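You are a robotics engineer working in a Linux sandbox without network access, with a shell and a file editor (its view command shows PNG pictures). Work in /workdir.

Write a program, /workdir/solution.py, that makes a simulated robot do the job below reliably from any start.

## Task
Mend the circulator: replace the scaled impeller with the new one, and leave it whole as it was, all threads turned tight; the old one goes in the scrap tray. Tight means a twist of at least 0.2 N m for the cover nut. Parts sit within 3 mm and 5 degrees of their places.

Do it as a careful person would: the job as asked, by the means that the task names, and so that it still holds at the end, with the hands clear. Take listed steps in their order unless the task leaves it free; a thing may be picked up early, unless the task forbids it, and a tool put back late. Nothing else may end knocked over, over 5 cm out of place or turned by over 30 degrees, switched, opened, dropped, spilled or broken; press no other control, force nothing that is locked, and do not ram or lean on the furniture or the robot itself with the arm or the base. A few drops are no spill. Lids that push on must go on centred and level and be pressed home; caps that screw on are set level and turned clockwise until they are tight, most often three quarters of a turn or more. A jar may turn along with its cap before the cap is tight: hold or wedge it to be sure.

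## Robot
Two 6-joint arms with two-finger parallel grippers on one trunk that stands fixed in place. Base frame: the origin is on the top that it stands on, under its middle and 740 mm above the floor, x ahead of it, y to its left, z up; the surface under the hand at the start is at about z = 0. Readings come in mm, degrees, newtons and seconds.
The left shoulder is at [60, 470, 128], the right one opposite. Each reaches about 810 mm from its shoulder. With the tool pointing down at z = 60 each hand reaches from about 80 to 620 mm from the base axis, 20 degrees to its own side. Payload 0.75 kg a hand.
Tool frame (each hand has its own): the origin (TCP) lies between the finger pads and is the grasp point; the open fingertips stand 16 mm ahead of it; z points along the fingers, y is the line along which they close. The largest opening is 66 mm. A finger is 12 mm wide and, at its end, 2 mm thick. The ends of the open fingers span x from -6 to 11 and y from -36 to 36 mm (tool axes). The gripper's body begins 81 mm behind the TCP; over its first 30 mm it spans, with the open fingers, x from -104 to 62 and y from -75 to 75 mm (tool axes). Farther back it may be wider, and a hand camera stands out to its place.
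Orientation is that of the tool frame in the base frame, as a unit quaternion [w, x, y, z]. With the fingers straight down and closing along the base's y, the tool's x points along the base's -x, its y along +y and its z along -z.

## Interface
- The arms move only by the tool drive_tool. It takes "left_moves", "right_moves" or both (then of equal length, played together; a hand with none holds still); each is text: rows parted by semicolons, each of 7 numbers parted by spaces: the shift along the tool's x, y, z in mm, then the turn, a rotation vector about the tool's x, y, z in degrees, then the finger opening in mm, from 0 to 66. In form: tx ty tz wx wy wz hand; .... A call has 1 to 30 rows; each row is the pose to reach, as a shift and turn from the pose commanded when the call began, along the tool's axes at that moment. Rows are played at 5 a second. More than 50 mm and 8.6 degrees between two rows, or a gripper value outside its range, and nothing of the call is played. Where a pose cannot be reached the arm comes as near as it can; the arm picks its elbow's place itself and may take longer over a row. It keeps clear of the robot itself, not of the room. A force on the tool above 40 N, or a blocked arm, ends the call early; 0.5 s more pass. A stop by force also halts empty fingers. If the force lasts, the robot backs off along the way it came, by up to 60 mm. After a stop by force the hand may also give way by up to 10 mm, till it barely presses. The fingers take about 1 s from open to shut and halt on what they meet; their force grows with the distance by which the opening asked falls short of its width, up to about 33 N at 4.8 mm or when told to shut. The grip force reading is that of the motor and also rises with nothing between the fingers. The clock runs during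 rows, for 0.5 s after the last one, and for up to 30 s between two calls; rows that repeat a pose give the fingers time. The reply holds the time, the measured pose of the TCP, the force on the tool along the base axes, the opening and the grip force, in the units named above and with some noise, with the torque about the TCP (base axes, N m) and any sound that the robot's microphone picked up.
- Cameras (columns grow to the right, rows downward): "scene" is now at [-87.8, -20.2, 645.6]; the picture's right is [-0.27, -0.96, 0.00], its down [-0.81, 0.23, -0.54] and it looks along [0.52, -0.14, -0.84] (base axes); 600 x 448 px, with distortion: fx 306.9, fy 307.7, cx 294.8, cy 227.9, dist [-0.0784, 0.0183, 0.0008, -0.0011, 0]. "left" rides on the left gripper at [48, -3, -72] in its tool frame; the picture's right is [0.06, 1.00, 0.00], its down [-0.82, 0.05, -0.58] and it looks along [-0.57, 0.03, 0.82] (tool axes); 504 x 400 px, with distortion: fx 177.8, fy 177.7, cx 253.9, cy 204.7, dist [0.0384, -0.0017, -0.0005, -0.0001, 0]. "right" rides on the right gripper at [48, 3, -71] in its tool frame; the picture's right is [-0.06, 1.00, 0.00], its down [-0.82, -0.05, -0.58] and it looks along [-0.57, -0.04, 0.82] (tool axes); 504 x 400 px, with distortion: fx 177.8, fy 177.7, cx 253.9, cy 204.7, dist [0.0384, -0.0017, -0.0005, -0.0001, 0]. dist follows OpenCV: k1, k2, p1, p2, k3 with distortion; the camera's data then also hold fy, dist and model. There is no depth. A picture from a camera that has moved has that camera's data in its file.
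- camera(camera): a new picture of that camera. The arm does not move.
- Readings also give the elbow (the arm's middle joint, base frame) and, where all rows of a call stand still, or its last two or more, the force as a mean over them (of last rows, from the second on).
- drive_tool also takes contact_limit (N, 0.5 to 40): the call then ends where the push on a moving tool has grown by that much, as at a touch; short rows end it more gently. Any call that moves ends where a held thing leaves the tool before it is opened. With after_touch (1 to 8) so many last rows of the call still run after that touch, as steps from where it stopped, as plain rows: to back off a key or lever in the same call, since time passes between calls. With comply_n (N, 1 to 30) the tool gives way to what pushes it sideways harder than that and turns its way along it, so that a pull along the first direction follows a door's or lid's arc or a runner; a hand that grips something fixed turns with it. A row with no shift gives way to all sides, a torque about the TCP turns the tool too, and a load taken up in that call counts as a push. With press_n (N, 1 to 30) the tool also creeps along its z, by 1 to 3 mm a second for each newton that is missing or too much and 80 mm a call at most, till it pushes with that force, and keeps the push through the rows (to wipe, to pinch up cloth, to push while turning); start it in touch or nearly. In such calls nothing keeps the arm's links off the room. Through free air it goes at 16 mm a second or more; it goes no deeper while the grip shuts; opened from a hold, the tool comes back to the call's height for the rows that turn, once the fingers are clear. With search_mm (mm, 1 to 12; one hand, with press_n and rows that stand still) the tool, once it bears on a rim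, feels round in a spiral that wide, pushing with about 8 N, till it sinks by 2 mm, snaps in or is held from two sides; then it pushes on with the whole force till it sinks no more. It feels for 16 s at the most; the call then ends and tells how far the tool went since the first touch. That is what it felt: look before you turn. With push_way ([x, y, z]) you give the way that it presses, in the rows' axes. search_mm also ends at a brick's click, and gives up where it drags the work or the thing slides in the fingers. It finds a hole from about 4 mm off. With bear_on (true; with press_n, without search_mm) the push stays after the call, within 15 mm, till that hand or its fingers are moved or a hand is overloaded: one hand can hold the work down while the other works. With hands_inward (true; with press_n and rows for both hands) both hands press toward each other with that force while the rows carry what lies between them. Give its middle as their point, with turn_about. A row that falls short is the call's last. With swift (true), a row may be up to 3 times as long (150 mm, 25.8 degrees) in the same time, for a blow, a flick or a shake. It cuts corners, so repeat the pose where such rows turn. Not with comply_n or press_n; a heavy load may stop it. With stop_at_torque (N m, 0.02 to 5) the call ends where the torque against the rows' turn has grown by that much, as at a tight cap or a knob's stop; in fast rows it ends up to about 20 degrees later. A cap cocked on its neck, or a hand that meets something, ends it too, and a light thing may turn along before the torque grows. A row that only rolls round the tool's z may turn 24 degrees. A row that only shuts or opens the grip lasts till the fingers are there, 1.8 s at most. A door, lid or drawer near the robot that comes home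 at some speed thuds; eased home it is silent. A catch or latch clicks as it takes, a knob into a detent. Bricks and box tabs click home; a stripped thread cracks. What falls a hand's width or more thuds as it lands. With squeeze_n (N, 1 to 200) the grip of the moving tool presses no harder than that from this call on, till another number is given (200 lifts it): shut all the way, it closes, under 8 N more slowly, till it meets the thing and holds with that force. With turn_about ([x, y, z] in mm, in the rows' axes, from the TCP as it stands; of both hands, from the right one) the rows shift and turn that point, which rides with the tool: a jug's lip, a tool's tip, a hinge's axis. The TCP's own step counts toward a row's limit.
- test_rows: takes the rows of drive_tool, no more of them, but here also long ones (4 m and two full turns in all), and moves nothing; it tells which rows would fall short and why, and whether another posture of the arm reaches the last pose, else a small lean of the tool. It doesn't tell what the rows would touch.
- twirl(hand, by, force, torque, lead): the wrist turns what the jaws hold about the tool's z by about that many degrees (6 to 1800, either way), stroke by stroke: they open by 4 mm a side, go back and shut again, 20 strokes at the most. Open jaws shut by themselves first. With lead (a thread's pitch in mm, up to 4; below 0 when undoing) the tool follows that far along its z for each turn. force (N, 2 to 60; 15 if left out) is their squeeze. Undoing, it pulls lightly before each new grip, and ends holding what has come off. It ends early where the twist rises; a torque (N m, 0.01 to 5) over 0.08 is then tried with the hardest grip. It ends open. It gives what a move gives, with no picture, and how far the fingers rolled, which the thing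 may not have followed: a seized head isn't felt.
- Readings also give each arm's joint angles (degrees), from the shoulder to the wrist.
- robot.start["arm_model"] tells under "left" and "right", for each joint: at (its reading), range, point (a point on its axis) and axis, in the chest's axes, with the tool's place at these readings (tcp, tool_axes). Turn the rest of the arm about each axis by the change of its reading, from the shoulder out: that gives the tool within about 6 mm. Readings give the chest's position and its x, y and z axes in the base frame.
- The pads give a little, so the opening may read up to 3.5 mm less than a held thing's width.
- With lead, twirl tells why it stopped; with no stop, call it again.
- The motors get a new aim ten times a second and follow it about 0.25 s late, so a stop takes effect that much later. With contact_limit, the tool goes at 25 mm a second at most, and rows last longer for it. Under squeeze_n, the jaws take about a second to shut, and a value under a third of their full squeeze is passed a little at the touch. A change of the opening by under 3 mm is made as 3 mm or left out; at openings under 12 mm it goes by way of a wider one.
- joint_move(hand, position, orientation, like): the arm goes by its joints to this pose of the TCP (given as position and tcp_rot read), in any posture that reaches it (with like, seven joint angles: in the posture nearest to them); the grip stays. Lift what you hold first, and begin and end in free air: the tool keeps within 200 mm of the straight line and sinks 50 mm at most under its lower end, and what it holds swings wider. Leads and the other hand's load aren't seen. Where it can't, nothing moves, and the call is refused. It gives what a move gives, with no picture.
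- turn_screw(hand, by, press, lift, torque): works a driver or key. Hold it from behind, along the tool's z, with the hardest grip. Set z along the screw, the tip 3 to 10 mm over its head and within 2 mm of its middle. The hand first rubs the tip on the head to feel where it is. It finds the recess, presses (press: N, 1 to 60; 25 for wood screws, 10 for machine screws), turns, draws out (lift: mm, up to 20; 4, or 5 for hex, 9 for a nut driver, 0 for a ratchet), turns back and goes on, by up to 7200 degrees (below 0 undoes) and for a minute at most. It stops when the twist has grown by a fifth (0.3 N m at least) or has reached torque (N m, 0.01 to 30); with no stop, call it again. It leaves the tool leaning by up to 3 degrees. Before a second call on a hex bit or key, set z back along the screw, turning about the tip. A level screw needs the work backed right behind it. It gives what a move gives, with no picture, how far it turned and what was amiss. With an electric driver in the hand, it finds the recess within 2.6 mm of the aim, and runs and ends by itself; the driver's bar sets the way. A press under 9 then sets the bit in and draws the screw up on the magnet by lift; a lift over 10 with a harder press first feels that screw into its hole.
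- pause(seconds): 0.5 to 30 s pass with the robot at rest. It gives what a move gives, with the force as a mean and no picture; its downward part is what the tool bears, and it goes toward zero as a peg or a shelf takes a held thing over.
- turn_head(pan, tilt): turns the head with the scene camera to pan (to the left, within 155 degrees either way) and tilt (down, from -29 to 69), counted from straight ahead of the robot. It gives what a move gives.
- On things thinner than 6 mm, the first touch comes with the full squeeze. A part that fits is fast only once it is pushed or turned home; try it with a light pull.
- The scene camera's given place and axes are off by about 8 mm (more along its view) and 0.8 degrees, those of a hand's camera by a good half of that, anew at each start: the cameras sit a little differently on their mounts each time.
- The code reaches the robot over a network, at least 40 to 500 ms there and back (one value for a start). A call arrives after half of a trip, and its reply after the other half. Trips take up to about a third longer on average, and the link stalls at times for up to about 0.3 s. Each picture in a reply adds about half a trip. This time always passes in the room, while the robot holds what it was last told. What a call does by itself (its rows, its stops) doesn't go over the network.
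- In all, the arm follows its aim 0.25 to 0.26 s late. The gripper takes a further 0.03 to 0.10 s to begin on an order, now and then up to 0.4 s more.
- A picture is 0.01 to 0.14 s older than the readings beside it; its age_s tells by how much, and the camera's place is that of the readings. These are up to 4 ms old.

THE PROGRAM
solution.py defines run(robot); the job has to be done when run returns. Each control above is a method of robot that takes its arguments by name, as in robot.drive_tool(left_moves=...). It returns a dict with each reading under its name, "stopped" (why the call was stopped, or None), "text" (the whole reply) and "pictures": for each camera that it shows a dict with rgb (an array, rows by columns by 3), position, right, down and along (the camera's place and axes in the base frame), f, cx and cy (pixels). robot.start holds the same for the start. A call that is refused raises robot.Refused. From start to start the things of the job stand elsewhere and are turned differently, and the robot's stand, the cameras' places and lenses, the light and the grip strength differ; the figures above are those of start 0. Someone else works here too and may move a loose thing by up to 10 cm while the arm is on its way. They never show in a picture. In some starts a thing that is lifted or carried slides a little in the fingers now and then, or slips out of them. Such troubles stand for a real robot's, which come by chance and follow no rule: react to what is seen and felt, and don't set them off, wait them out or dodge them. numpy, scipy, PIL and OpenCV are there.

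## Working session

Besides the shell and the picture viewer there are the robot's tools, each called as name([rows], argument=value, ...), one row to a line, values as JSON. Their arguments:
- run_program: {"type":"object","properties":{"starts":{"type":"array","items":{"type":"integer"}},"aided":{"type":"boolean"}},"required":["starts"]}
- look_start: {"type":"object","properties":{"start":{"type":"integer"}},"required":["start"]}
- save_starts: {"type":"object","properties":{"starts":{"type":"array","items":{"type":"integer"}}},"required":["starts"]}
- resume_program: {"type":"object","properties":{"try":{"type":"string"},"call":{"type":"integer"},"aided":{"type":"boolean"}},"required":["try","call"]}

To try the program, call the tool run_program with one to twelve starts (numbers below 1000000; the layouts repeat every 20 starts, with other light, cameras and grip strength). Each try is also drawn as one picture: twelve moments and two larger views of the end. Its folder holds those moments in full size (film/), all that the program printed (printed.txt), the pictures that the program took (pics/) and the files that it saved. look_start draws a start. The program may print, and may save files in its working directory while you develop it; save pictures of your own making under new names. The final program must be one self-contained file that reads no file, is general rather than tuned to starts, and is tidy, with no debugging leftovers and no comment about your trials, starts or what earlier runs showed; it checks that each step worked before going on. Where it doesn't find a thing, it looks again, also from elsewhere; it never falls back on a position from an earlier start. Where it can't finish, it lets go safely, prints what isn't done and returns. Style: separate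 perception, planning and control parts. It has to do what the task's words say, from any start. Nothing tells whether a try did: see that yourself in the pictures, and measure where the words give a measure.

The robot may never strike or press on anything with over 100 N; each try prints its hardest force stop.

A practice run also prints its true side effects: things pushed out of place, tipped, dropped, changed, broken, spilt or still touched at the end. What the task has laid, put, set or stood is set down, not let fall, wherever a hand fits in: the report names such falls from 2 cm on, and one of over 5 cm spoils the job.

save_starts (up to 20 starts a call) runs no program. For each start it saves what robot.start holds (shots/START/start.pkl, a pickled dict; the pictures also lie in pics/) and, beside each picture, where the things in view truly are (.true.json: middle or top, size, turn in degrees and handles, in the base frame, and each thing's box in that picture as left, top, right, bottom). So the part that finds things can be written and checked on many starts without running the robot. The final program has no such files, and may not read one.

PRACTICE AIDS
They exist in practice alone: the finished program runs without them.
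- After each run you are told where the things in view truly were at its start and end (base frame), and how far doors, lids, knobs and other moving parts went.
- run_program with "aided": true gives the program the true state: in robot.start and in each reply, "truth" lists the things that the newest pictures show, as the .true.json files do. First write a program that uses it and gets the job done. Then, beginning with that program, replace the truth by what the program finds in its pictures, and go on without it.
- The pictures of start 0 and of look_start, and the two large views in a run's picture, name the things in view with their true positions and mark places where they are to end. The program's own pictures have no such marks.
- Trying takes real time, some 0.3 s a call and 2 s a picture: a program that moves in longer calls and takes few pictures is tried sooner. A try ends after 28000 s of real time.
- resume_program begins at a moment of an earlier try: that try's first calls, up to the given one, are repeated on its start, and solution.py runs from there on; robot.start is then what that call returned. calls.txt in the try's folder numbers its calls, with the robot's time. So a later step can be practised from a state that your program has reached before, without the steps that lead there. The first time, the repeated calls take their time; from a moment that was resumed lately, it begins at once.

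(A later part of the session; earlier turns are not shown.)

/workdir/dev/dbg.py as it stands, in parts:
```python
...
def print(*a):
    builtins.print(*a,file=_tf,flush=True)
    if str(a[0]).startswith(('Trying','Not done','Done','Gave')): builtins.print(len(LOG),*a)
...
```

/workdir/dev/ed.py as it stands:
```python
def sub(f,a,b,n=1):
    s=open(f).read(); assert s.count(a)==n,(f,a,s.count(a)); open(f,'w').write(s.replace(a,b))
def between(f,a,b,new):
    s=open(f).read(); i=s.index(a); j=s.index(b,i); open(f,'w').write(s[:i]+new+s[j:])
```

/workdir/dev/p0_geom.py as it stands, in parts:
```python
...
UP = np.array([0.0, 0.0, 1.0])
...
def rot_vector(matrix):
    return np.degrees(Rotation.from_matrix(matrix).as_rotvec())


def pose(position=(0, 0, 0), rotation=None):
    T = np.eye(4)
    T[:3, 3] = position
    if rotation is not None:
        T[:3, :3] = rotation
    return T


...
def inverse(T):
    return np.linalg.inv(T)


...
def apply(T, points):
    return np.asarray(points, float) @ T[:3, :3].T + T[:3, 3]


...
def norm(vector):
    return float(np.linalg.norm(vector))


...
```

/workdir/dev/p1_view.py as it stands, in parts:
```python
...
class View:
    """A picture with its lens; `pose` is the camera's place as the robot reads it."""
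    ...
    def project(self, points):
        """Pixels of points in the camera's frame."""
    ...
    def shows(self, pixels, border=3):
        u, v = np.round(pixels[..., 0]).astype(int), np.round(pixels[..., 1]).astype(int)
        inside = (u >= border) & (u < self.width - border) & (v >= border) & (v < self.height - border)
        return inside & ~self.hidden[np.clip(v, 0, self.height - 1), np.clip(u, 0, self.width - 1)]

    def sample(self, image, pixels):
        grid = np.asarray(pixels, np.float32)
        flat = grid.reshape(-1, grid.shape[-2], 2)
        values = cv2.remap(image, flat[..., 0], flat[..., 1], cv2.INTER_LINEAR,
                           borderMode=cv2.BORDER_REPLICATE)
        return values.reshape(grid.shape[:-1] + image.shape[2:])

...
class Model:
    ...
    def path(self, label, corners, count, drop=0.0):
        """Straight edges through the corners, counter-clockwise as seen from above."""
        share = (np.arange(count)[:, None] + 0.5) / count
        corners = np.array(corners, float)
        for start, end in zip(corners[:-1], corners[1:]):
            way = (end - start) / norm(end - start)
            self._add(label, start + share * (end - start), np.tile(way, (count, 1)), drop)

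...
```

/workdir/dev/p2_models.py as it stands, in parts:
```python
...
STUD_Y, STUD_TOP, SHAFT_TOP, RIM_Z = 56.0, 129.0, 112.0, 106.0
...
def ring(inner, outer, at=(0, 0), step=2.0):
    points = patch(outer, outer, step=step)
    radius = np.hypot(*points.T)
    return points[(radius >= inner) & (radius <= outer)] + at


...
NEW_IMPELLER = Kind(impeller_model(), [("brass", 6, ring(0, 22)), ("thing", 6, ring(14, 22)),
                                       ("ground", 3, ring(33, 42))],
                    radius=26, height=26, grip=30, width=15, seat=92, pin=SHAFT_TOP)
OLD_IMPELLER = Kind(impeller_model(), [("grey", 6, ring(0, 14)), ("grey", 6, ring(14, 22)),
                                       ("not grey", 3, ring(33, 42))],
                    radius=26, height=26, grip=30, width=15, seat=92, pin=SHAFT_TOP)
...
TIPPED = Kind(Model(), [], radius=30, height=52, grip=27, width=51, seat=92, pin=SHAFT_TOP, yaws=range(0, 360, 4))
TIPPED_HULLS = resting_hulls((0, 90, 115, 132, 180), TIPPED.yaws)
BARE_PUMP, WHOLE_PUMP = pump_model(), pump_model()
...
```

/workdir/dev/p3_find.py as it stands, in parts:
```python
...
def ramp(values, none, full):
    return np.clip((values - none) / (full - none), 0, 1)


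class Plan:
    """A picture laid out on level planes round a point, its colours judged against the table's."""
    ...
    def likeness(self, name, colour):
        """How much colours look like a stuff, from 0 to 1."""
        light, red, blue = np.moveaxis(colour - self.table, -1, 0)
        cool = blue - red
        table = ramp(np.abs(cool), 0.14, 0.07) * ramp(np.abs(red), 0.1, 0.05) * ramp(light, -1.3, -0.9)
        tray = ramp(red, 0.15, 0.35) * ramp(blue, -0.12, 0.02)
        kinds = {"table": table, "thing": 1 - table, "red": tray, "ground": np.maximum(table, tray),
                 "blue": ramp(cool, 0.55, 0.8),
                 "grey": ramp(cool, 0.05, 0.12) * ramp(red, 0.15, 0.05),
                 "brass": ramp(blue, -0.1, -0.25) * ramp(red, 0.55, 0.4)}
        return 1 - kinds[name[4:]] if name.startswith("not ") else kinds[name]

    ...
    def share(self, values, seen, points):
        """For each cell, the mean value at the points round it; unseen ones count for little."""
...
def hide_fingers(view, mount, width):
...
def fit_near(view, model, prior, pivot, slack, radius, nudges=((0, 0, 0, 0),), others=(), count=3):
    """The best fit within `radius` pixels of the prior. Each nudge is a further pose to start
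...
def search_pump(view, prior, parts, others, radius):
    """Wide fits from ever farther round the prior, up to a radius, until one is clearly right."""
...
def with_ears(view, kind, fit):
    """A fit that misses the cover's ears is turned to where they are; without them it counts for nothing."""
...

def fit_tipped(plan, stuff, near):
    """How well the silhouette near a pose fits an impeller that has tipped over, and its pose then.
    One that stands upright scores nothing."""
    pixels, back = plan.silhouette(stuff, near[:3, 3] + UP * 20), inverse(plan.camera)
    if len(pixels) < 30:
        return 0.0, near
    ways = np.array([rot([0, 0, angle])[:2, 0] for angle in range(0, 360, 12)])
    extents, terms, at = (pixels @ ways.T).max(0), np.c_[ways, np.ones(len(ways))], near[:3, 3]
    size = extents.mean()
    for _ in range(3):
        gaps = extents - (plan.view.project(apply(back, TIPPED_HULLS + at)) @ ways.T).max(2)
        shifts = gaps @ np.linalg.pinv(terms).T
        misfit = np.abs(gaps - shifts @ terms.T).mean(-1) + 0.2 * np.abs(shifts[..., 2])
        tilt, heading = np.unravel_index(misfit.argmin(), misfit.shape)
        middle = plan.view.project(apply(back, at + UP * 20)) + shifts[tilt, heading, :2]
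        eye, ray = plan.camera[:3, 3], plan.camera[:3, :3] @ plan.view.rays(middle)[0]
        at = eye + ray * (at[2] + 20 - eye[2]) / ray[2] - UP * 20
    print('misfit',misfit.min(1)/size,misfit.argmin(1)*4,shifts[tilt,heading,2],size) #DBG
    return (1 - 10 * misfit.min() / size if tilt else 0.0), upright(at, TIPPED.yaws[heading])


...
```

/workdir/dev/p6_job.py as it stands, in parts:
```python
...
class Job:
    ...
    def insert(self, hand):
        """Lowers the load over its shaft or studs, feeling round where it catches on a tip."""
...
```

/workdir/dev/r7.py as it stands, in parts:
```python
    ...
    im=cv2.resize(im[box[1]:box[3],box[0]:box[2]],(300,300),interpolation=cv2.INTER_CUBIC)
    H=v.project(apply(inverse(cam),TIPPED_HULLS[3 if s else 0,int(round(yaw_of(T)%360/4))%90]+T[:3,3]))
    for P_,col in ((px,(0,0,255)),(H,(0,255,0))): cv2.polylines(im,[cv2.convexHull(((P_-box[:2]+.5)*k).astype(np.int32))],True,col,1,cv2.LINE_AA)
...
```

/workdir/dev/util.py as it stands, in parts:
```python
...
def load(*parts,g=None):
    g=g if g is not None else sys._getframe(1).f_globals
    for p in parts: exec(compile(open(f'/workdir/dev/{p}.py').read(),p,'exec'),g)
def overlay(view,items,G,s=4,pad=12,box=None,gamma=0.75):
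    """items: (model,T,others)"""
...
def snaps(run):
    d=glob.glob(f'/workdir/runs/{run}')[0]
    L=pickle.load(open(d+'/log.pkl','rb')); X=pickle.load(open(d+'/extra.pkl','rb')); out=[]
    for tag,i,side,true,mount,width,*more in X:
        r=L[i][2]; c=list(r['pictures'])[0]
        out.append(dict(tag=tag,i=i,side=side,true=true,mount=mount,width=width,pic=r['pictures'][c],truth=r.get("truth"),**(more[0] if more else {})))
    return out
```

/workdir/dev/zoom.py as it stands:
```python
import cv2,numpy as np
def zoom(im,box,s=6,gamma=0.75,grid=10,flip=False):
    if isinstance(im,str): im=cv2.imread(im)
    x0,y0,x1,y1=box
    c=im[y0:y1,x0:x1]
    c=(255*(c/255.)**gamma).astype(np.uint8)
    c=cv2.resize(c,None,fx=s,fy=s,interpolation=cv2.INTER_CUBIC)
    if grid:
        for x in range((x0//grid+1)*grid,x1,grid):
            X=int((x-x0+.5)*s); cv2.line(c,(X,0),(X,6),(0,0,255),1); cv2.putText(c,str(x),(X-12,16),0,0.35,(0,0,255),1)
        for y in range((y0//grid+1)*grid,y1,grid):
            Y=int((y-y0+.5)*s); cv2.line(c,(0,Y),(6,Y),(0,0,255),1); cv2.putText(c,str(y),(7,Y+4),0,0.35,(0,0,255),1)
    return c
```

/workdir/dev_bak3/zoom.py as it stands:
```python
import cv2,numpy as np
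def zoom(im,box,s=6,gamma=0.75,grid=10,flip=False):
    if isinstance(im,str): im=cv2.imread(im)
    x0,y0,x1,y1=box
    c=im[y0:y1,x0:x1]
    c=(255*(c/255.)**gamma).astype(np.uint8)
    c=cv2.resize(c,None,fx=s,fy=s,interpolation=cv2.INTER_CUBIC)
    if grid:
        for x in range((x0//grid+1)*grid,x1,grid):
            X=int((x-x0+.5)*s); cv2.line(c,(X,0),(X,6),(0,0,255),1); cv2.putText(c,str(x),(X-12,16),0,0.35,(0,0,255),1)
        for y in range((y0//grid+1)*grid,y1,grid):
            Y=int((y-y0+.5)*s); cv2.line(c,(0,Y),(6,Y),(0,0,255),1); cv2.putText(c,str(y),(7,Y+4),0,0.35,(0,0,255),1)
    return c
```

View /workdir/tmp/m.png

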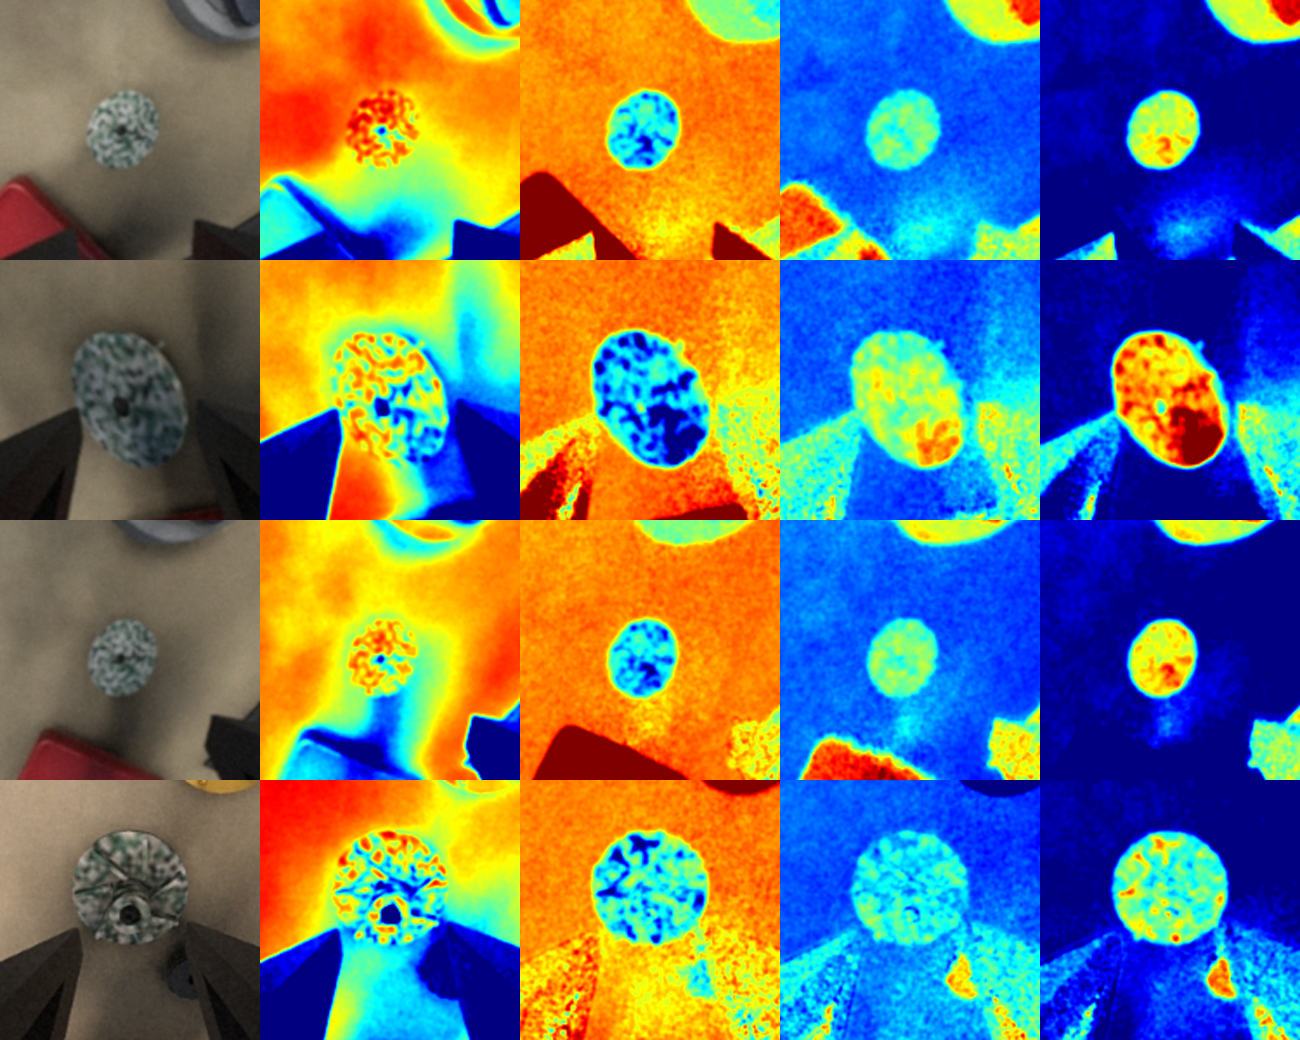

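```bash
cd /workdir && ls runs | tr '\n' ' ' | cut -c1-3000; echo; ls runs/014_start3002; cat runs/019_start73712/calls.txt | grep -n camera | sed -n 1,5p; ls runs/019_start73712/pics | grep png | tr '\n' ' '
```

```text
002_start0 003_start0 004_start3 004_start5 004_start6 004_start8 005_start0 005_start10 005_start5 006_start0 006_start10 007_start0 007_start10 008_start0 008_start10 009_start0 009_start10 010_start0 010_start10 011_start1 011_start11 011_start12 011_start13 011_start2 011_start3 011_start4 011_start5 011_start6 011_start7 011_start8 011_start9 012_start1047 012_start122 012_start14 012_start15 012_start16 012_start17 012_start18 012_start19 012_start3 012_start333 012_start4 012_start7 013_start1047 013_start15 013_start2001 013_start2102 013_start2203 013_start2304 013_start2405 013_start2506 013_start2608 013_start2709 013_start2810 013_start2911 014_start3000 014_start3001 014_start3002 014_start3003 014_start3005 014_start3008 014_start3010 014_start3012 014_start3014 014_start3016 015_start41000 015_start41107 015_start41213 015_start41304 015_start41415 015_start41502 015_start41609 015_start41711 015_start41818 015_start41906 016_start52001 016_start52103 016_start52205 016_start52308 016_start52410 016_start52512 016_start52614 016_start52716 016_start52817 016_start52919 018_start52919 019_start73019 019_start73100 019_start73202 019_start73304 019_start73406 019_start73508 019_start73610 019_start73712 019_start73814 019_start73916 020_start73019 021_start73019 022_start73019 023_start73019 024_start73019 025_start73019 

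calls.txt
extra.pkl
film
film.png
log.pkl
pics
printed.txt
solution.py
trace.txt
3:3 4.6 s camera
6:6 9.7 s camera
8:8 11.6 s camera
10:10 19.8 s camera
13:13 33.7 s camera
000_left.png 000_right.png 000_scene.png 003_left.png 007_right.png 009_scene.png 012_left.png 017_left.png 088_scene.png 090_left.png 106_left.png 111_left.png 174_scene.png 176_left.png 192_left.png 196_left.png 215_scene.png 217_left.png 227_left.png 231_left.png 248_scene.png 250_left.png 264_left.png 267_right.png 270_right.png 273_right.png 281_right.png 284_right.png 286_right.png 297_right.png 299_right.png 315_right.png 317_right.png 320_right.png 322_right.png 332_scene.png 334_right.png 347_right.png 352_left.png 354_left.png 368_left.png 372_left.png 392_left.png 395_left.png 397_left.png 409_left.png 412_left.png 438_left.png 441_left.png 443_left.png 455_left.png 458_left.png 526_left.png 529_left.png 531_left.png 546_left.png 548_left.png 628_left.png 
```

```bash
cd /workdir && cat > dev/r9.py <<'E'
from util import *
import os
load('p0_geom','p1_view','p2_models','p3_find','p4_plan','p5_ctl','p6_job')
for d in sorted(glob.glob('/workdir/runs/01[234]_*')):
    if not os.path.exists(d+'/extra.pkl'): continue
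    try: S=snaps(os.path.basename(d))
    except Exception as e: print(d,e); continue
    out=[]
    for s in S:
        if 'parts' not in s: continue
        for name,where,place in s['parts']:
            if name=='scaled impeller' and where in('tray','table') and s['tag'] in('sight_part','close_plan'):
                v=View(s['pic']); hide_fingers(v,s['mount'],s['width']); cam=s['true']@inverse(s['mount'])
                if norm(s['true'][:2,3]-place[:2,3])>60: continue
                plan=Plan(v,cam,place[:2,3],(210,210))
                px=v.project(apply(inverse(cam)@place,np.pad(ring(8,20),((0,0),(0,1)))+UP*5))
                c=v.sample(plan.colour,px)[v.shows(px)]-plan.table
                if len(c): out.append((where[:2],int(s['true'][2,3]),np.percentile(c[:,1],[20,50,80]).round(2)))
    print(os.path.basename(d),*out[:3])
E
python3 dev/r9.py 2>&1 | cut -c1-220
```

```text
012_start1047
012_start122 ('tr', 59, array([-0.16, -0.1 , -0.08])) ('tr', 154, array([-0.15, -0.12, -0.09]))
012_start14 ('ta', 54, array([-0.16, -0.13, -0.11])) ('ta', 193, array([-0.17, -0.14, -0.12])) ('ta', 61, array([-0.18, -0.14, -0.11]))
012_start15 ('ta', 57, array([-0.26, -0.19, -0.15])) ('ta', 193, array([-0.14, -0.12, -0.1 ])) ('ta', 61, array([-0.2 , -0.15, -0.12]))
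012_start16 ('tr', 60, array([-0.17, -0.13, -0.1 ])) ('tr', 156, array([-0.16, -0.13, -0.11]))
012_start17 ('ta', 55, array([-0.27, -0.2 , -0.16])) ('ta', 199, array([-0.16, -0.13, -0.11])) ('ta', 67, array([-0.19, -0.15, -0.12]))
012_start18 ('tr', 58, array([-0.17, -0.13, -0.1 ])) ('tr', 154, array([-0.16, -0.13, -0.11]))
012_start19 ('ta', 55, array([-0.19, -0.14, -0.11])) ('ta', 196, array([-0.16, -0.13, -0.11])) ('ta', 65, array([-0.17, -0.13, -0.1 ]))
012_start3 ('ta', 56, array([-0.19, -0.14, -0.12])) ('ta', 196, array([-0.16, -0.13, -0.11])) ('ta', 66, array([-0.17, -0.14, -0.11]))
012_start333 ('tr', 59, array([-0.16, -0.12, -0.09])) ('tr', 153, array([-0.15, -0.12, -0.1 ]))
012_start4 ('ta', 54, array([-0.21, -0.15, -0.12])) ('ta', 196, array([-0.15, -0.13, -0.11])) ('ta', 70, array([-0.21, -0.16, -0.13]))
012_start7 ('tr', 61, array([-0.19, -0.14, -0.11])) ('tr', 153, array([-0.15, -0.12, -0.11]))
013_start1047 ('tr', 61, array([-0.22, -0.15, -0.1 ])) ('tr', 153, array([-0.15, -0.12, -0.1 ]))
013_start15 ('ta', 57, array([-0.26, -0.2 , -0.16])) ('ta', 190, array([-0.14, -0.12, -0.1 ])) ('ta', 63, array([-0.26, -0.21, -0.15]))
013_start2001 ('ta', 57, array([-0.19, -0.14, -0.11])) ('ta', 195, array([-0.16, -0.13, -0.1 ])) ('ta', 68, array([-0.19, -0.14, -0.11]))
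013_start2102 ('tr', 60, array([-0.17, -0.13, -0.11])) ('tr', 154, array([-0.16, -0.13, -0.11]))
013_start2203 ('ta', 56, array([-0.2 , -0.15, -0.12])) ('ta', 195, array([-0.16, -0.13, -0.11])) ('ta', 68, array([-0.18, -0.14, -0.11]))
013_start2304 ('ta', 55, array([-0.21, -0.16, -0.13])) ('ta', 192, array([-0.16, -0.13, -0.11])) ('ta', 70, array([-0.19, -0.14, -0.11]))
013_start2405 ('tr', 59, array([-0.17, -0.13, -0.1 ])) ('tr', 154, array([-0.16, -0.13, -0.11]))
013_start2506 ('tr', 57, array([-0.16, -0.11, -0.08])) ('tr', 154, array([-0.14, -0.11, -0.09]))
013_start2608 ('ta', 57, array([-0.24, -0.19, -0.16])) ('ta', 197, array([-0.15, -0.13, -0.11])) ('ta', 69, array([-0.26, -0.21, -0.16]))
013_start2709 ('ta', 53, array([-0.18, -0.14, -0.1 ])) ('ta', 194, array([-0.15, -0.13, -0.11])) ('ta', 68, array([-0.18, -0.14, -0.11]))
013_start2810 ('tr', 59, array([-0.17, -0.13, -0.1 ])) ('tr', 152, array([-0.16, -0.13, -0.11]))
013_start2911 ('ta', 55, array([-0.2 , -0.15, -0.12])) ('ta', 199, array([-0.16, -0.14, -0.11])) ('ta', 67, array([-0.19, -0.15, -0.11]))
014_start3000 ('ta', 55, array([-0.22, -0.16, -0.12])) ('ta', 196, array([-0.15, -0.12, -0.1 ])) ('ta', 67, array([-0.2 , -0.15, -0.12]))
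014_start3001 ('ta', 57, array([-0.19, -0.13, -0.1 ])) ('ta', 196, array([-0.15, -0.13, -0.1 ])) ('ta', 67, array([-0.17, -0.13, -0.11]))
014_start3002 ('ta', 194, array([-0.06, -0.  ,  0.  ]))
014_start3003 ('ta', 55, array([-0.21, -0.16, -0.13])) ('ta', 193, array([-0.16, -0.13, -0.11])) ('ta', 66, array([-0.18, -0.14, -0.11]))
014_start3005 ('tr', 59, array([-0.17, -0.13, -0.1 ])) ('tr', 155, array([-0.16, -0.13, -0.11]))
014_start3008
014_start3010 ('tr', 60, array([-0.17, -0.13, -0.1 ])) ('tr', 152, array([-0.16, -0.13, -0.11]))
014_start3012 ('ta', 56, array([-0.21, -0.16, -0.13])) ('ta', 194, array([-0.15, -0.13, -0.11])) ('ta', 66, array([-0.21, -0.17, -0.14]))
014_start3014 ('ta', 55, array([-0.19, -0.14, -0.11])) ('ta', 192, array([-0.16, -0.13, -0.12])) ('ta', 69, array([-0.17, -0.13, -0.11]))
014_start3016
```

```bash
cd /workdir && python3 - <<'E'
import sys; sys.path.insert(0,'dev')
from ed import *
sub('dev/p3_find.py','''                 "blue": ramp(cool, 0.55, 0.8),
''','''                 "blue": ramp(cool, 0.55, 0.8), "scale": ramp(red, -0.04, -0.1),
''')
sub('dev/p2_models.py','(0, 90, 115, 132, 180)','(0, 90, 132, 180)')
E
sed -i "s/'grey'/'scale'/g; s/TIPPED_HULLS\[3 if s/TIPPED_HULLS[2 if s/" dev/r7.py; python3 dev/r7.py
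cat > dev/r10.py <<'E'
from util import *
import os,builtins
load('p0_geom','p1_view','p2_models','p3_find','p4_plan','p5_ctl','p6_job')
last=[None]
def print(*a): last[0]=a
for d in sorted(glob.glob('/workdir/runs/01[34]_*')):
    if not os.path.exists(d+'/extra.pkl'): continue
    S=snaps(os.path.basename(d))
    out=[]
    for s in S:
        if 'parts' not in s: continue
        for name,where,place in s['parts']:
            if name=='scaled impeller' and where in('tray','table') and s['tag'] in('sight_part','close_plan'):
                v=View(s['pic']); hide_fingers(v,s['mount'],s['width']); cam=s['true']@inverse(s['mount'])
                if norm(s['true'][:2,3]-place[:2,3])>60: continue
                plan=Plan(v,cam,place[:2,3],(210,210)); last[0]=None
                sc,T=fit_tipped(plan,'scale',place)
                if last[0]: out.append(f"{where[:2]}{int(s['true'][2,3])} {(last[0][1]*100).round(1)} {'!!' if sc else ''}")
    builtins.print(os.path.basename(d)[9:],*out[:3])
E
python3 dev/r10.py
```

```text
misfit [0.05 0.12 0.02 0.06] [172 356 180   0] 0.22685366292312173 13.445923877104235
258_scene 0.85 [  31.62 -100.93    0.  ] 180.0 0.05
misfit [0.05 0.12 0.02 0.06] [120 352 172  40] 0.6434789978289257 21.764122823006876
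272_right 0.76 [  32.29 -117.04    0.  ] 172.0 0.04
misfit [0.11 0.07 0.04 0.13] [340 200 172 212] 1.346040207317889 37.17197173837315
275_right 0.63 [  33.48 -115.1     0.  ] 172.0 0.04
misfit [0.04 0.11 0.02 0.03] [268   0 176 152] 1.0822050910236043 21.36670891633239
285_right 0.75 [  33.   -119.39    0.  ] 176.0 0.04
misfit [0.02 0.14 0.06 0.03] [ 44  32 200 152] -0.02112474051750141 20.274765784811013
271_right 0.0 [ 98.67 -77.03  -0.  ] 43.99999999999999 0.04
misfit [0.04 0.08 0.04 0.05] [208 288  96 172] 1.2251400598557698 33.96403183709027
288_right 0.0 [134.19  -9.71   0.  ] -152.0 0.04
1047 tr61 [ 1.7 12.1  6.4  6.6]  tr153 [ 2.9 14.3  8.1  5.1] 
15 ta57 [17.5 12.  14.1 14.7] !! ta190 [ 1.9 14.7  5.9  3.5]  ta63 [42.5 36.  37.  41.2] !!
2001 ta57 [1.3 9.9 4.2 4.8]  ta195 [ 1.5 14.4  5.5  3.2]  ta68 [1.1 9.5 4.1 3.6] 
2102 tr60 [ 2.1 12.2  6.5  6.6]  tr154 [ 3.4 14.5  8.4  5.5] 
2203 ta56 [1.6 9.7 3.6 4.2]  ta195 [ 1.1 14.8  5.7  2.7]  ta68 [1.5 9.4 4.1 3.9] 
2304 ta55 [1.7 9.  3.9 5.1]  ta192 [ 1.4 15.   6.5  3.1]  ta70 [ 1.8 11.5  6.   5. ] 
2405 tr59 [ 2.7 11.7  6.1  7.1]  tr154 [ 3.4 13.1  6.8  5.2] 
2506 tr57 [ 2.7 12.7  7.1  7.8]  tr154 [ 3.4 14.6  8.2  5.7] 
2608 ta57 [6.1 5.8 5.3 5.1] !! ta197 [ 1.9 14.3  5.5  3.5]  ta69 [34.  25.1 27.1 30.9] !!
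2709 ta53 [ 1.4 10.3  4.6  5.2]  ta194 [ 1.4 14.8  6.   2.9]  ta68 [ 1.1 10.1  4.6  4.3] 
2810 tr59 [ 2.6 12.5  6.4  6.7]  tr152 [ 3.1 13.3  7.2  5.1] 
2911 ta55 [1.5 9.3 4.1 4.9]  ta199 [ 1.4 14.8  5.9  3. ]  ta67 [ 1.5 11.   5.5  5.1] 
3000 ta55 [ 1.2 10.   4.4  5. ]  ta196 [ 1.6 15.1  6.6  3.3]  ta67 [ 1.4 10.9  5.7  4.3] 
3001 ta57 [ 1.4 10.   4.6  5. ]  ta196 [ 1.5 13.6  5.1  3.1]  ta67 [1.2 9.4 4.  4.4] 
3002 ta194 [11.8 14.   8.9 10.1] !!
3003 ta55 [1.8 9.2 4.4 5.3]  ta193 [ 1.5 14.8  6.3  3.2]  ta66 [ 1.9 10.1  5.   4.4] 
3005 tr59 [ 2.4 11.5  5.9  6.2]  tr155 [ 2.9 13.4  7.4  4.8] 
3008
3010 tr60 [ 2.5 11.9  6.4  6.4]  tr152 [ 2.8 13.5  7.3  4.9] 
3012 ta56 [1.5 9.2 4.2 5.1]  ta194 [ 1.6 14.6  6.   3.2]  ta66 [1.4 9.3 4.  3.8] 
3014 ta55 [ 1.4 10.1  4.4  4.5]  ta192 [ 1.8 13.6  5.   3.3]  ta69 [1.2 9.7 4.2 4.3] 
3016
```

View /workdir/tmp/m.png

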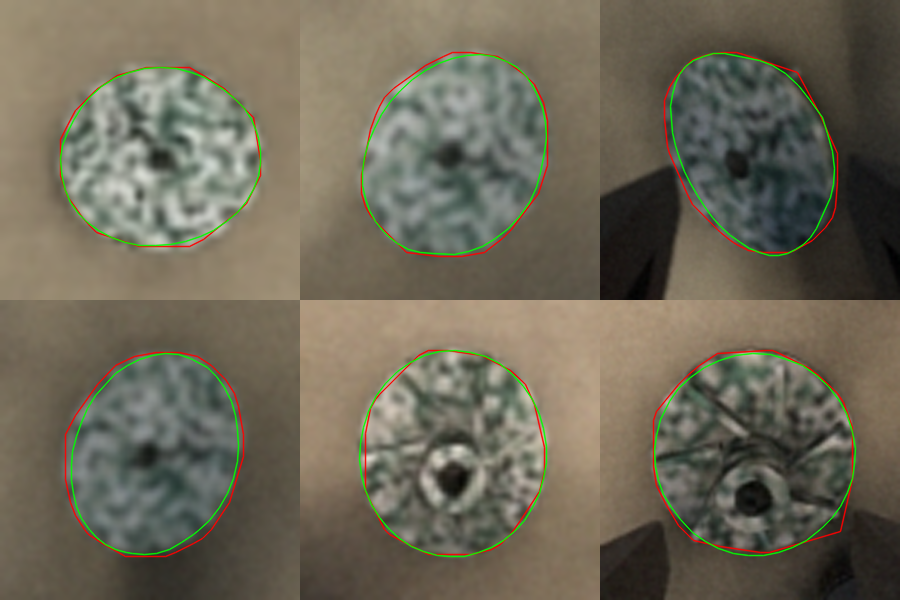

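```bash
cd /workdir && for r in 014_start3002 014_start3003; do echo == $r; grep -n "DROP\|Trying\|Gave" runs/$r/printed.txt | head -12; done; cat dev/pl.py; grep -h DROP runs/014_*/printed.txt
```

```text
== 014_start3002
1:216 DROP cover from [269. -44.  64.] -> (array([241., -43.,  18.]), 0)
2:216 Trying again: dropped by the harness.
3:249 DROP scaled impeller from [ 21. -51. 191.] -> (array([ 24., -36., 119.]), 0)
4:249 Trying again: dropped by the harness.
5:277 Trying again: there is no room for the fingers round the scaled impeller.
6:306 Trying again: the scaled impeller was not found.
7:330 Trying again: the scaled impeller was not found.
8:354 Trying again: the scaled impeller was not found.
9:378 Trying again: the scaled impeller was not found.
10:378 Gave up: the scaled impeller did not get to the tray.
== 014_start3003
1:138 DROP cover nut from [-42. -17. 192.] -> (array([-170.,  -37.,   13.]), 90)
2:138 Trying again: dropped by the harness.
3:302 DROP new impeller from [  0.   0. 162.] -> (array([ -2.,  11., 123.]), 9)
4:302 Trying again: dropped by the harness.
5:335 Trying again: the new impeller was not found.
6:361 Trying again: the new impeller was not found.
7:387 Trying again: the new impeller was not found.
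8:413 Trying again: the new impeller was not found.
9:439 Trying again: the new impeller was not found.
10:439 Gave up: the new impeller did not get to the pump.
import glob,json,os,sys,cv2,numpy as np
run=sys.argv[1]; d=glob.glob(f'/workdir/runs/{run}')[0]+'/pics/'
if len(sys.argv)==2 or sys.argv[2].startswith('@'):
    lo=int(sys.argv[2][1:]) if len(sys.argv)>2 else 0
    for f in sorted(glob.glob(d+'*.json')):
        j=json.load(open(f)); n=os.path.basename(f)[:-5]
        if 'position' in j and int(n[:3])>=lo: print(n[:5],*([] if 'scene' in n else [round(x) for x in j['position']]),end='; ')
    print()
else:
    ims=[]
    for n in sys.argv[2:]:
        im=cv2.resize(cv2.imread(glob.glob(d+f'{int(n):03d}_*.png')[0]),(378,300)); cv2.putText(im,n,(5,290),0,0.6,(0,255,255),2); ims.append(im)
    while len(ims)%3: ims.append(ims[0]*0)
    cv2.imwrite('/workdir/tmp/m.png',np.vstack([np.hstack(ims[i:i+3]) for i in range(0,len(ims),3)]))
173 DROP cover from [ -0.  -2. 163.] -> (array([ -1.,  -8., 125.]), 0)
280 DROP new impeller from [-54. -98. 112.] -> (array([ -65., -112.,   13.]), 0)
491 DROP cover nut from [-96. -59.  80.] -> (array([-156.,  -50.,    8.]), 180)
141 DROP cover nut from [-139.  -68.   24.] -> (array([-132.,  -66.,    8.]), 0)
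155 DROP cover nut from [-139.  -69.   32.] -> (array([-134.,  -70.,    8.]), 0)
216 DROP cover from [269. -44.  64.] -> (array([241., -43.,  18.]), 0)
249 DROP scaled impeller from [ 21. -51. 191.] -> (array([ 24., -36., 119.]), 0)
138 DROP cover nut from [-42. -17. 192.] -> (array([-170.,  -37.,   13.]), 90)
302 DROP new impeller from [  0.   0. 162.] -> (array([ -2.,  11., 123.]), 9)
303 DROP cover from [  0.   1. 167.] -> (array([ -3.,  -2., 124.]), 0)
75 DROP cover nut from [-40. 149.  22.] -> (array([-34., 148.,   8.]), 0)
192 DROP cover from [-112.   57.  182.] -> (array([-100.,   55.,   18.]), 0)
224 DROP scaled impeller from [-87.  11. 168.] -> (array([-85.,  14.,  33.]), 90)
138 DROP cover nut from [ 23. -93. 166.] -> (array([-57., 133.,   8.]), 0)
244 DROP new impeller from [  16. -114.  158.] -> (array([  19., -119.,   13.]), 0)
180 DROP cover from [ -1.   0. 139.] -> (array([ -2.,  -8., 125.]), 0)
190 DROP cover from [-130.   24.  178.] -> (array([-124.,   15.,   18.]), 0)
252 DROP scaled impeller from [-179. -103.   52.] -> (array([-181., -109.,   13.]), 0)
356 DROP new impeller from [-96. -54. 102.] -> (array([-109.,  -70.,   17.]), 11)
484 DROP cover nut from [  0.  77. 181.] -> (array([ 1., 89.,  8.]), 0)
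329 DROP new impeller from [ -2.   3. 120.] -> (array([ -0.,   5., 105.]), 0)
397 DROP cover from [ -6.   3. 130.] -> (array([  1.,   6., 124.]), 0)
413 DROP cover from [ -6.  -1. 167.] -> (array([ -1.,   4., 124.]), 0)
489 DROP cover nut from [ -9. 157.  41.] -> (array([-10., 164.,   8.]), 0)
606 DROP cover nut from [ -23. -142.   90.] -> (array([ -15., -128.,   13.]), 90)
69 DROP cover nut from [ 12.  78. 181.] -> (array([ 54., 156.,   8.]), 180)
141 DROP cover nut from [-120. -108.   23.] -> (array([-116., -105.,    8.]), 0)
191 DROP cover from [ 258. -199.   37.] -> (array([ 261., -196.,   18.]), 0)
238 DROP scaled impeller from [  94. -244.   46.] -> (array([  98., -245.,   17.]), 0)
317 DROP cover from [ 187. -185.  102.] -> (array([ 209., -202.,   18.]), 0)
358 DROP cover from [ -3.   1. 145.] -> (array([ -1.,   3., 124.]), 0)
363 DROP cover from [ -3.   4. 161.] -> (array([ -0.,   3., 124.]), 0)
```

```bash
cd /workdir && python3 dev/pl.py 014_start3002 @245 | cut -c1-400;  python3 dev/pl.py 014_start3003 @298 | cut -c1-400
```

```text
247_s; 251_s; 252_r 337 -86 134; 262_r 298 -86 260; 265_r 70 -41 213; 286_s; 287_r 103 -127 257; 296_r 65 -127 267; 299_s; 301_s; 303_s; 305_s; 307_s; 309_s; 311_s; 315_r 141 -87 266; 323_r 101 -86 265; 326_s; 328_s; 330_s; 332_s; 334_s; 336_s; 338_s; 340_s; 342_s; 344_s; 347_r 102 -86 269; 350_s; 352_s; 354_s; 356_s; 358_s; 360_s; 362_s; 364_s; 366_s; 368_s; 371_r 102 -90 269; 374_s; 376_s; 378_s
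312_r 130 -224 133; 314_r 119 -193 226; 318_l 227 197 271; 321_l 282 141 138; 336_s; 337_l 179 51 237; 347_l 194 88 239; 349_l 143 50 262; 352_s; 354_s; 356_s; 358_s; 360_s; 362_s; 364_s; 366_s; 368_s; 370_s; 373_l 194 93 234; 375_l 143 50 262; 378_s; 380_s; 382_s; 384_s; 386_s; 388_s; 390_s; 392_s; 394_s; 396_s; 399_l 196 93 234; 401_l 144 50 261; 404_s; 406_s; 408_s; 410_s; 412_s; 414_s; 416_s; 
```

```bash
cd /workdir && python3 - <<'E'
import cv2,glob,numpy as np
ims=[]
for r,ns in (('014_start3002',(251,287,296)),('014_start3003',(336,337,349))):
    for n in ns:
        im=cv2.imread(glob.glob(f'runs/{r}/pics/{n:03d}_*.png')[0]); im=cv2.resize(im,(504,400)); ims.append(im)
cv2.imwrite('tmp/m.png',np.vstack([np.hstack(ims[:3]),np.hstack(ims[3:])]))
E
```

```text
(no output)
```

View /workdir/tmp/m.png

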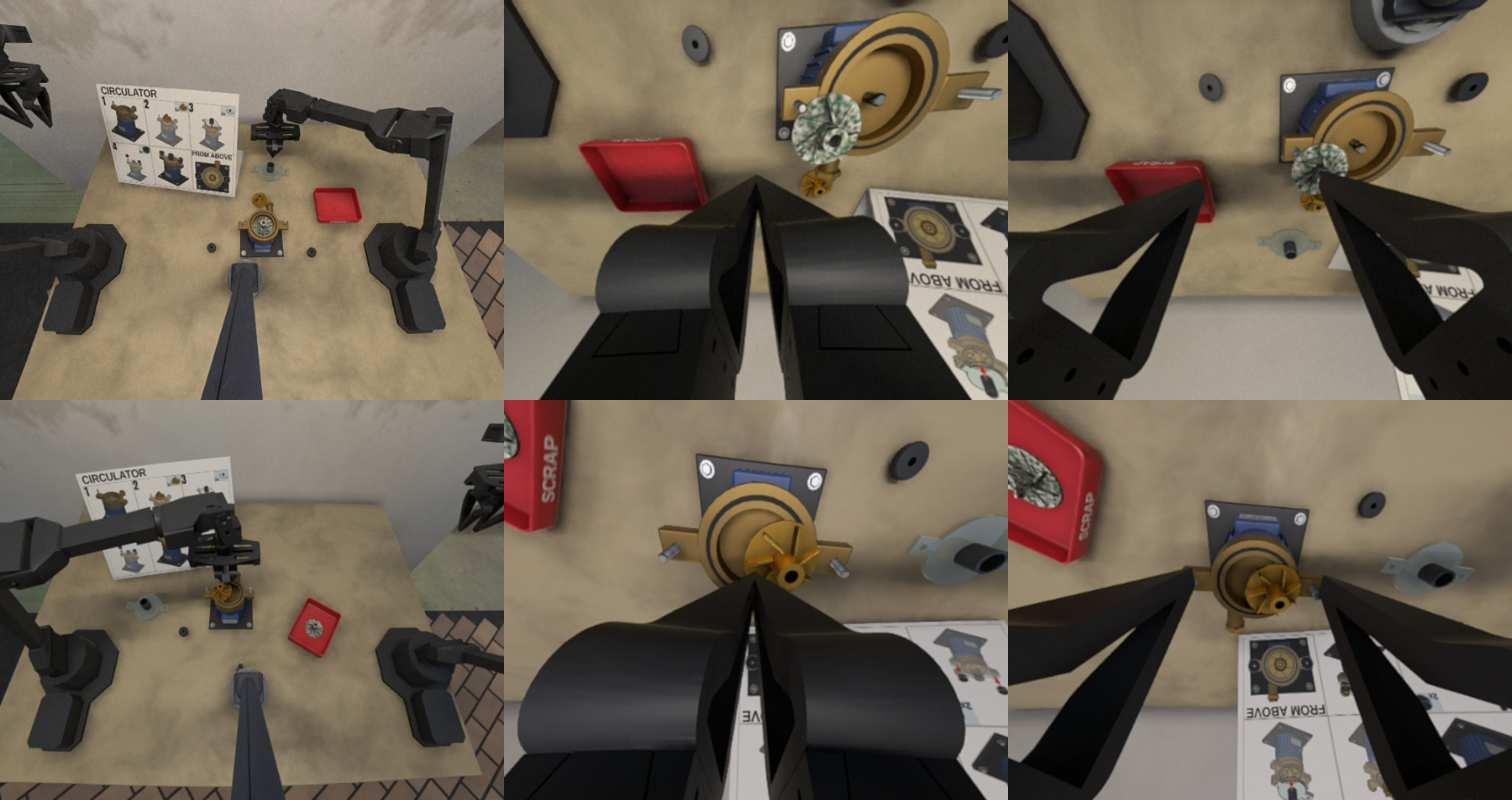

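```bash
cd /workdir && python3 - <<'E'
import sys; sys.path.insert(0,'dev')
from ed import *
sub('dev/p3_find.py','''def fit_tipped(plan''','''def fit_perched(view, kind, pump):
    """A part that lies about level on top of the pump, in the camera's frame."""
    seeds = [pump @ pose((x, y, RIM_Z + 2)) for x, y in ring(0, 60, step=20)]
    fits = [fit_near(view, kind.model, T, kind.pivot, (15, 15, 3, 8, 8, 0.1), 18, count=2) for T in seeds]
    return with_ears(view, kind, max(fits, key=lambda fit: fit.score * fit.share("hub")))


def fit_tipped(plan''')
E
cat > dev/r11.py <<'E'
from util import *
load('p0_geom','p1_view','p2_models','p3_find','p4_plan','p5_ctl','p6_job')
ims=[]
def test(s,kind,tag):
    v=View(s['pic']); hide_fingers(v,s['mount'],s['width']); cam=s['true']@inverse(s['mount'])
    pf=search_pump(v,inverse(cam)@s['pump'],[],[],0)
    t=time.time(); f=fit_perched(v,kind,pf.T); d=inverse(pf.T)@f.T
    print(tag,s['i'],s['tag'],s['width'],(s['true'][:3,3]-s['pump'][:3,3]).round(),'pump',round(pf.score,2),'fit',round(f.score,2),f.count,[round(f.share(l),2) for l in('hub','bore','disc')],d[:3,3].round(1),rot_vector(d[:3,:3]).round(),round(time.time()-t,1))
    ims.append(cv2.resize(overlay(v,[(kind.model,f.T,())],globals(),s=-300,pad=25),(250,250)))
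for run,lo,kind in (('014_start3002',280,OLD_IMPELLER),('014_start3003',336,NEW_IMPELLER)):
    for s in [s for s in snaps(run) if s['i']>=lo][:4]: test(s,kind,run)
for run in ('013_start2001','013_start2102','013_start2203','013_start2304','013_start2405'):
    S=[s for s in snaps(run) if s['hold'] is None and not any(w=='pump' for n,w,p in s['parts']) and norm(s['true'][:2,3]-s['pump'][:2,3])<70 and s['true'][2,3]>150]
    for s in S[:1]: test(s,NEW_IMPELLER,run)
while len(ims)%5: ims.append(ims[0]*0)
cv2.imwrite('/workdir/tmp/m.png',np.vstack([np.hstack(ims[i:i+5]) for i in range(0,len(ims),5)]))
E
python3 dev/r11.py
```

```text
014_start3002 284 close_plan 66.1 [ 33. -44. 194.] pump 0.8 fit 0.83 136 [np.float64(0.85), np.float64(0.93), np.float64(0.77)] [ 20.2 -32.5 107. ] [ 0. -0.  0.] 1.4
014_start3002 308 close_plan 66.1 [ 34. -44. 197.] pump 0.78 fit 0.81 133 [np.float64(0.8), np.float64(0.93), np.float64(0.77)] [ 20.1 -32.4 107.1] [ 0. -0. -0.] 1.6
014_start3002 332 close_plan 66.1 [ 34. -48. 197.] pump 0.78 fit 0.77 127 [np.float64(0.76), np.float64(0.93), np.float64(0.72)] [ 20.1 -32.4 106.9] [ 0. -0. -0.] 1.2
014_start3002 356 close_plan 66.1 [ 34. -46. 195.] pump 0.79 fit 0.81 133 [np.float64(0.78), np.float64(0.93), np.float64(0.78)] [ 20.3 -32.4 106.8] [ 0. -0.  0.] 1.4
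014_start3003 337 find_in_pump 65.9 [  2.   4. 160.] pump 0.75 fit 0.87 142 [np.float64(0.78), np.float64(0.93), np.float64(0.89)] [  1.1  16.8 110.4] [-9. -1.  0.] 1.3
014_start3003 339 close_plan 65.9 [-36.  -0. 189.] pump 0.76 fit 0.82 131 [np.float64(0.78), np.float64(0.93), np.float64(0.81)] [  2.6  17.2 108.3] [-9. -1.  0.] 1.3
014_start3003 363 find_in_pump 65.9 [  4.   4. 161.] pump 0.75 fit 0.87 143 [np.float64(0.82), np.float64(0.93), np.float64(0.88)] [  1.1  16.8 110.5] [-9. -1. -0.] 1.1
014_start3003 365 close_plan 65.9 [-34.  -1. 188.] pump 0.75 fit 0.84 134 [np.float64(0.76), np.float64(0.93), np.float64(0.85)] [  2.9  17.3 108. ] [-9. -1.  0.] 1.2
013_start2203 234 sight_pump 66.0 [ -6. -33. 201.] pump 0.93 fit 0.41 43 [np.float64(0.5), np.float64(0.58), np.float64(0.22)] [ 61.7  29.  109.1] [-3. -3.  0.] 1.2
```

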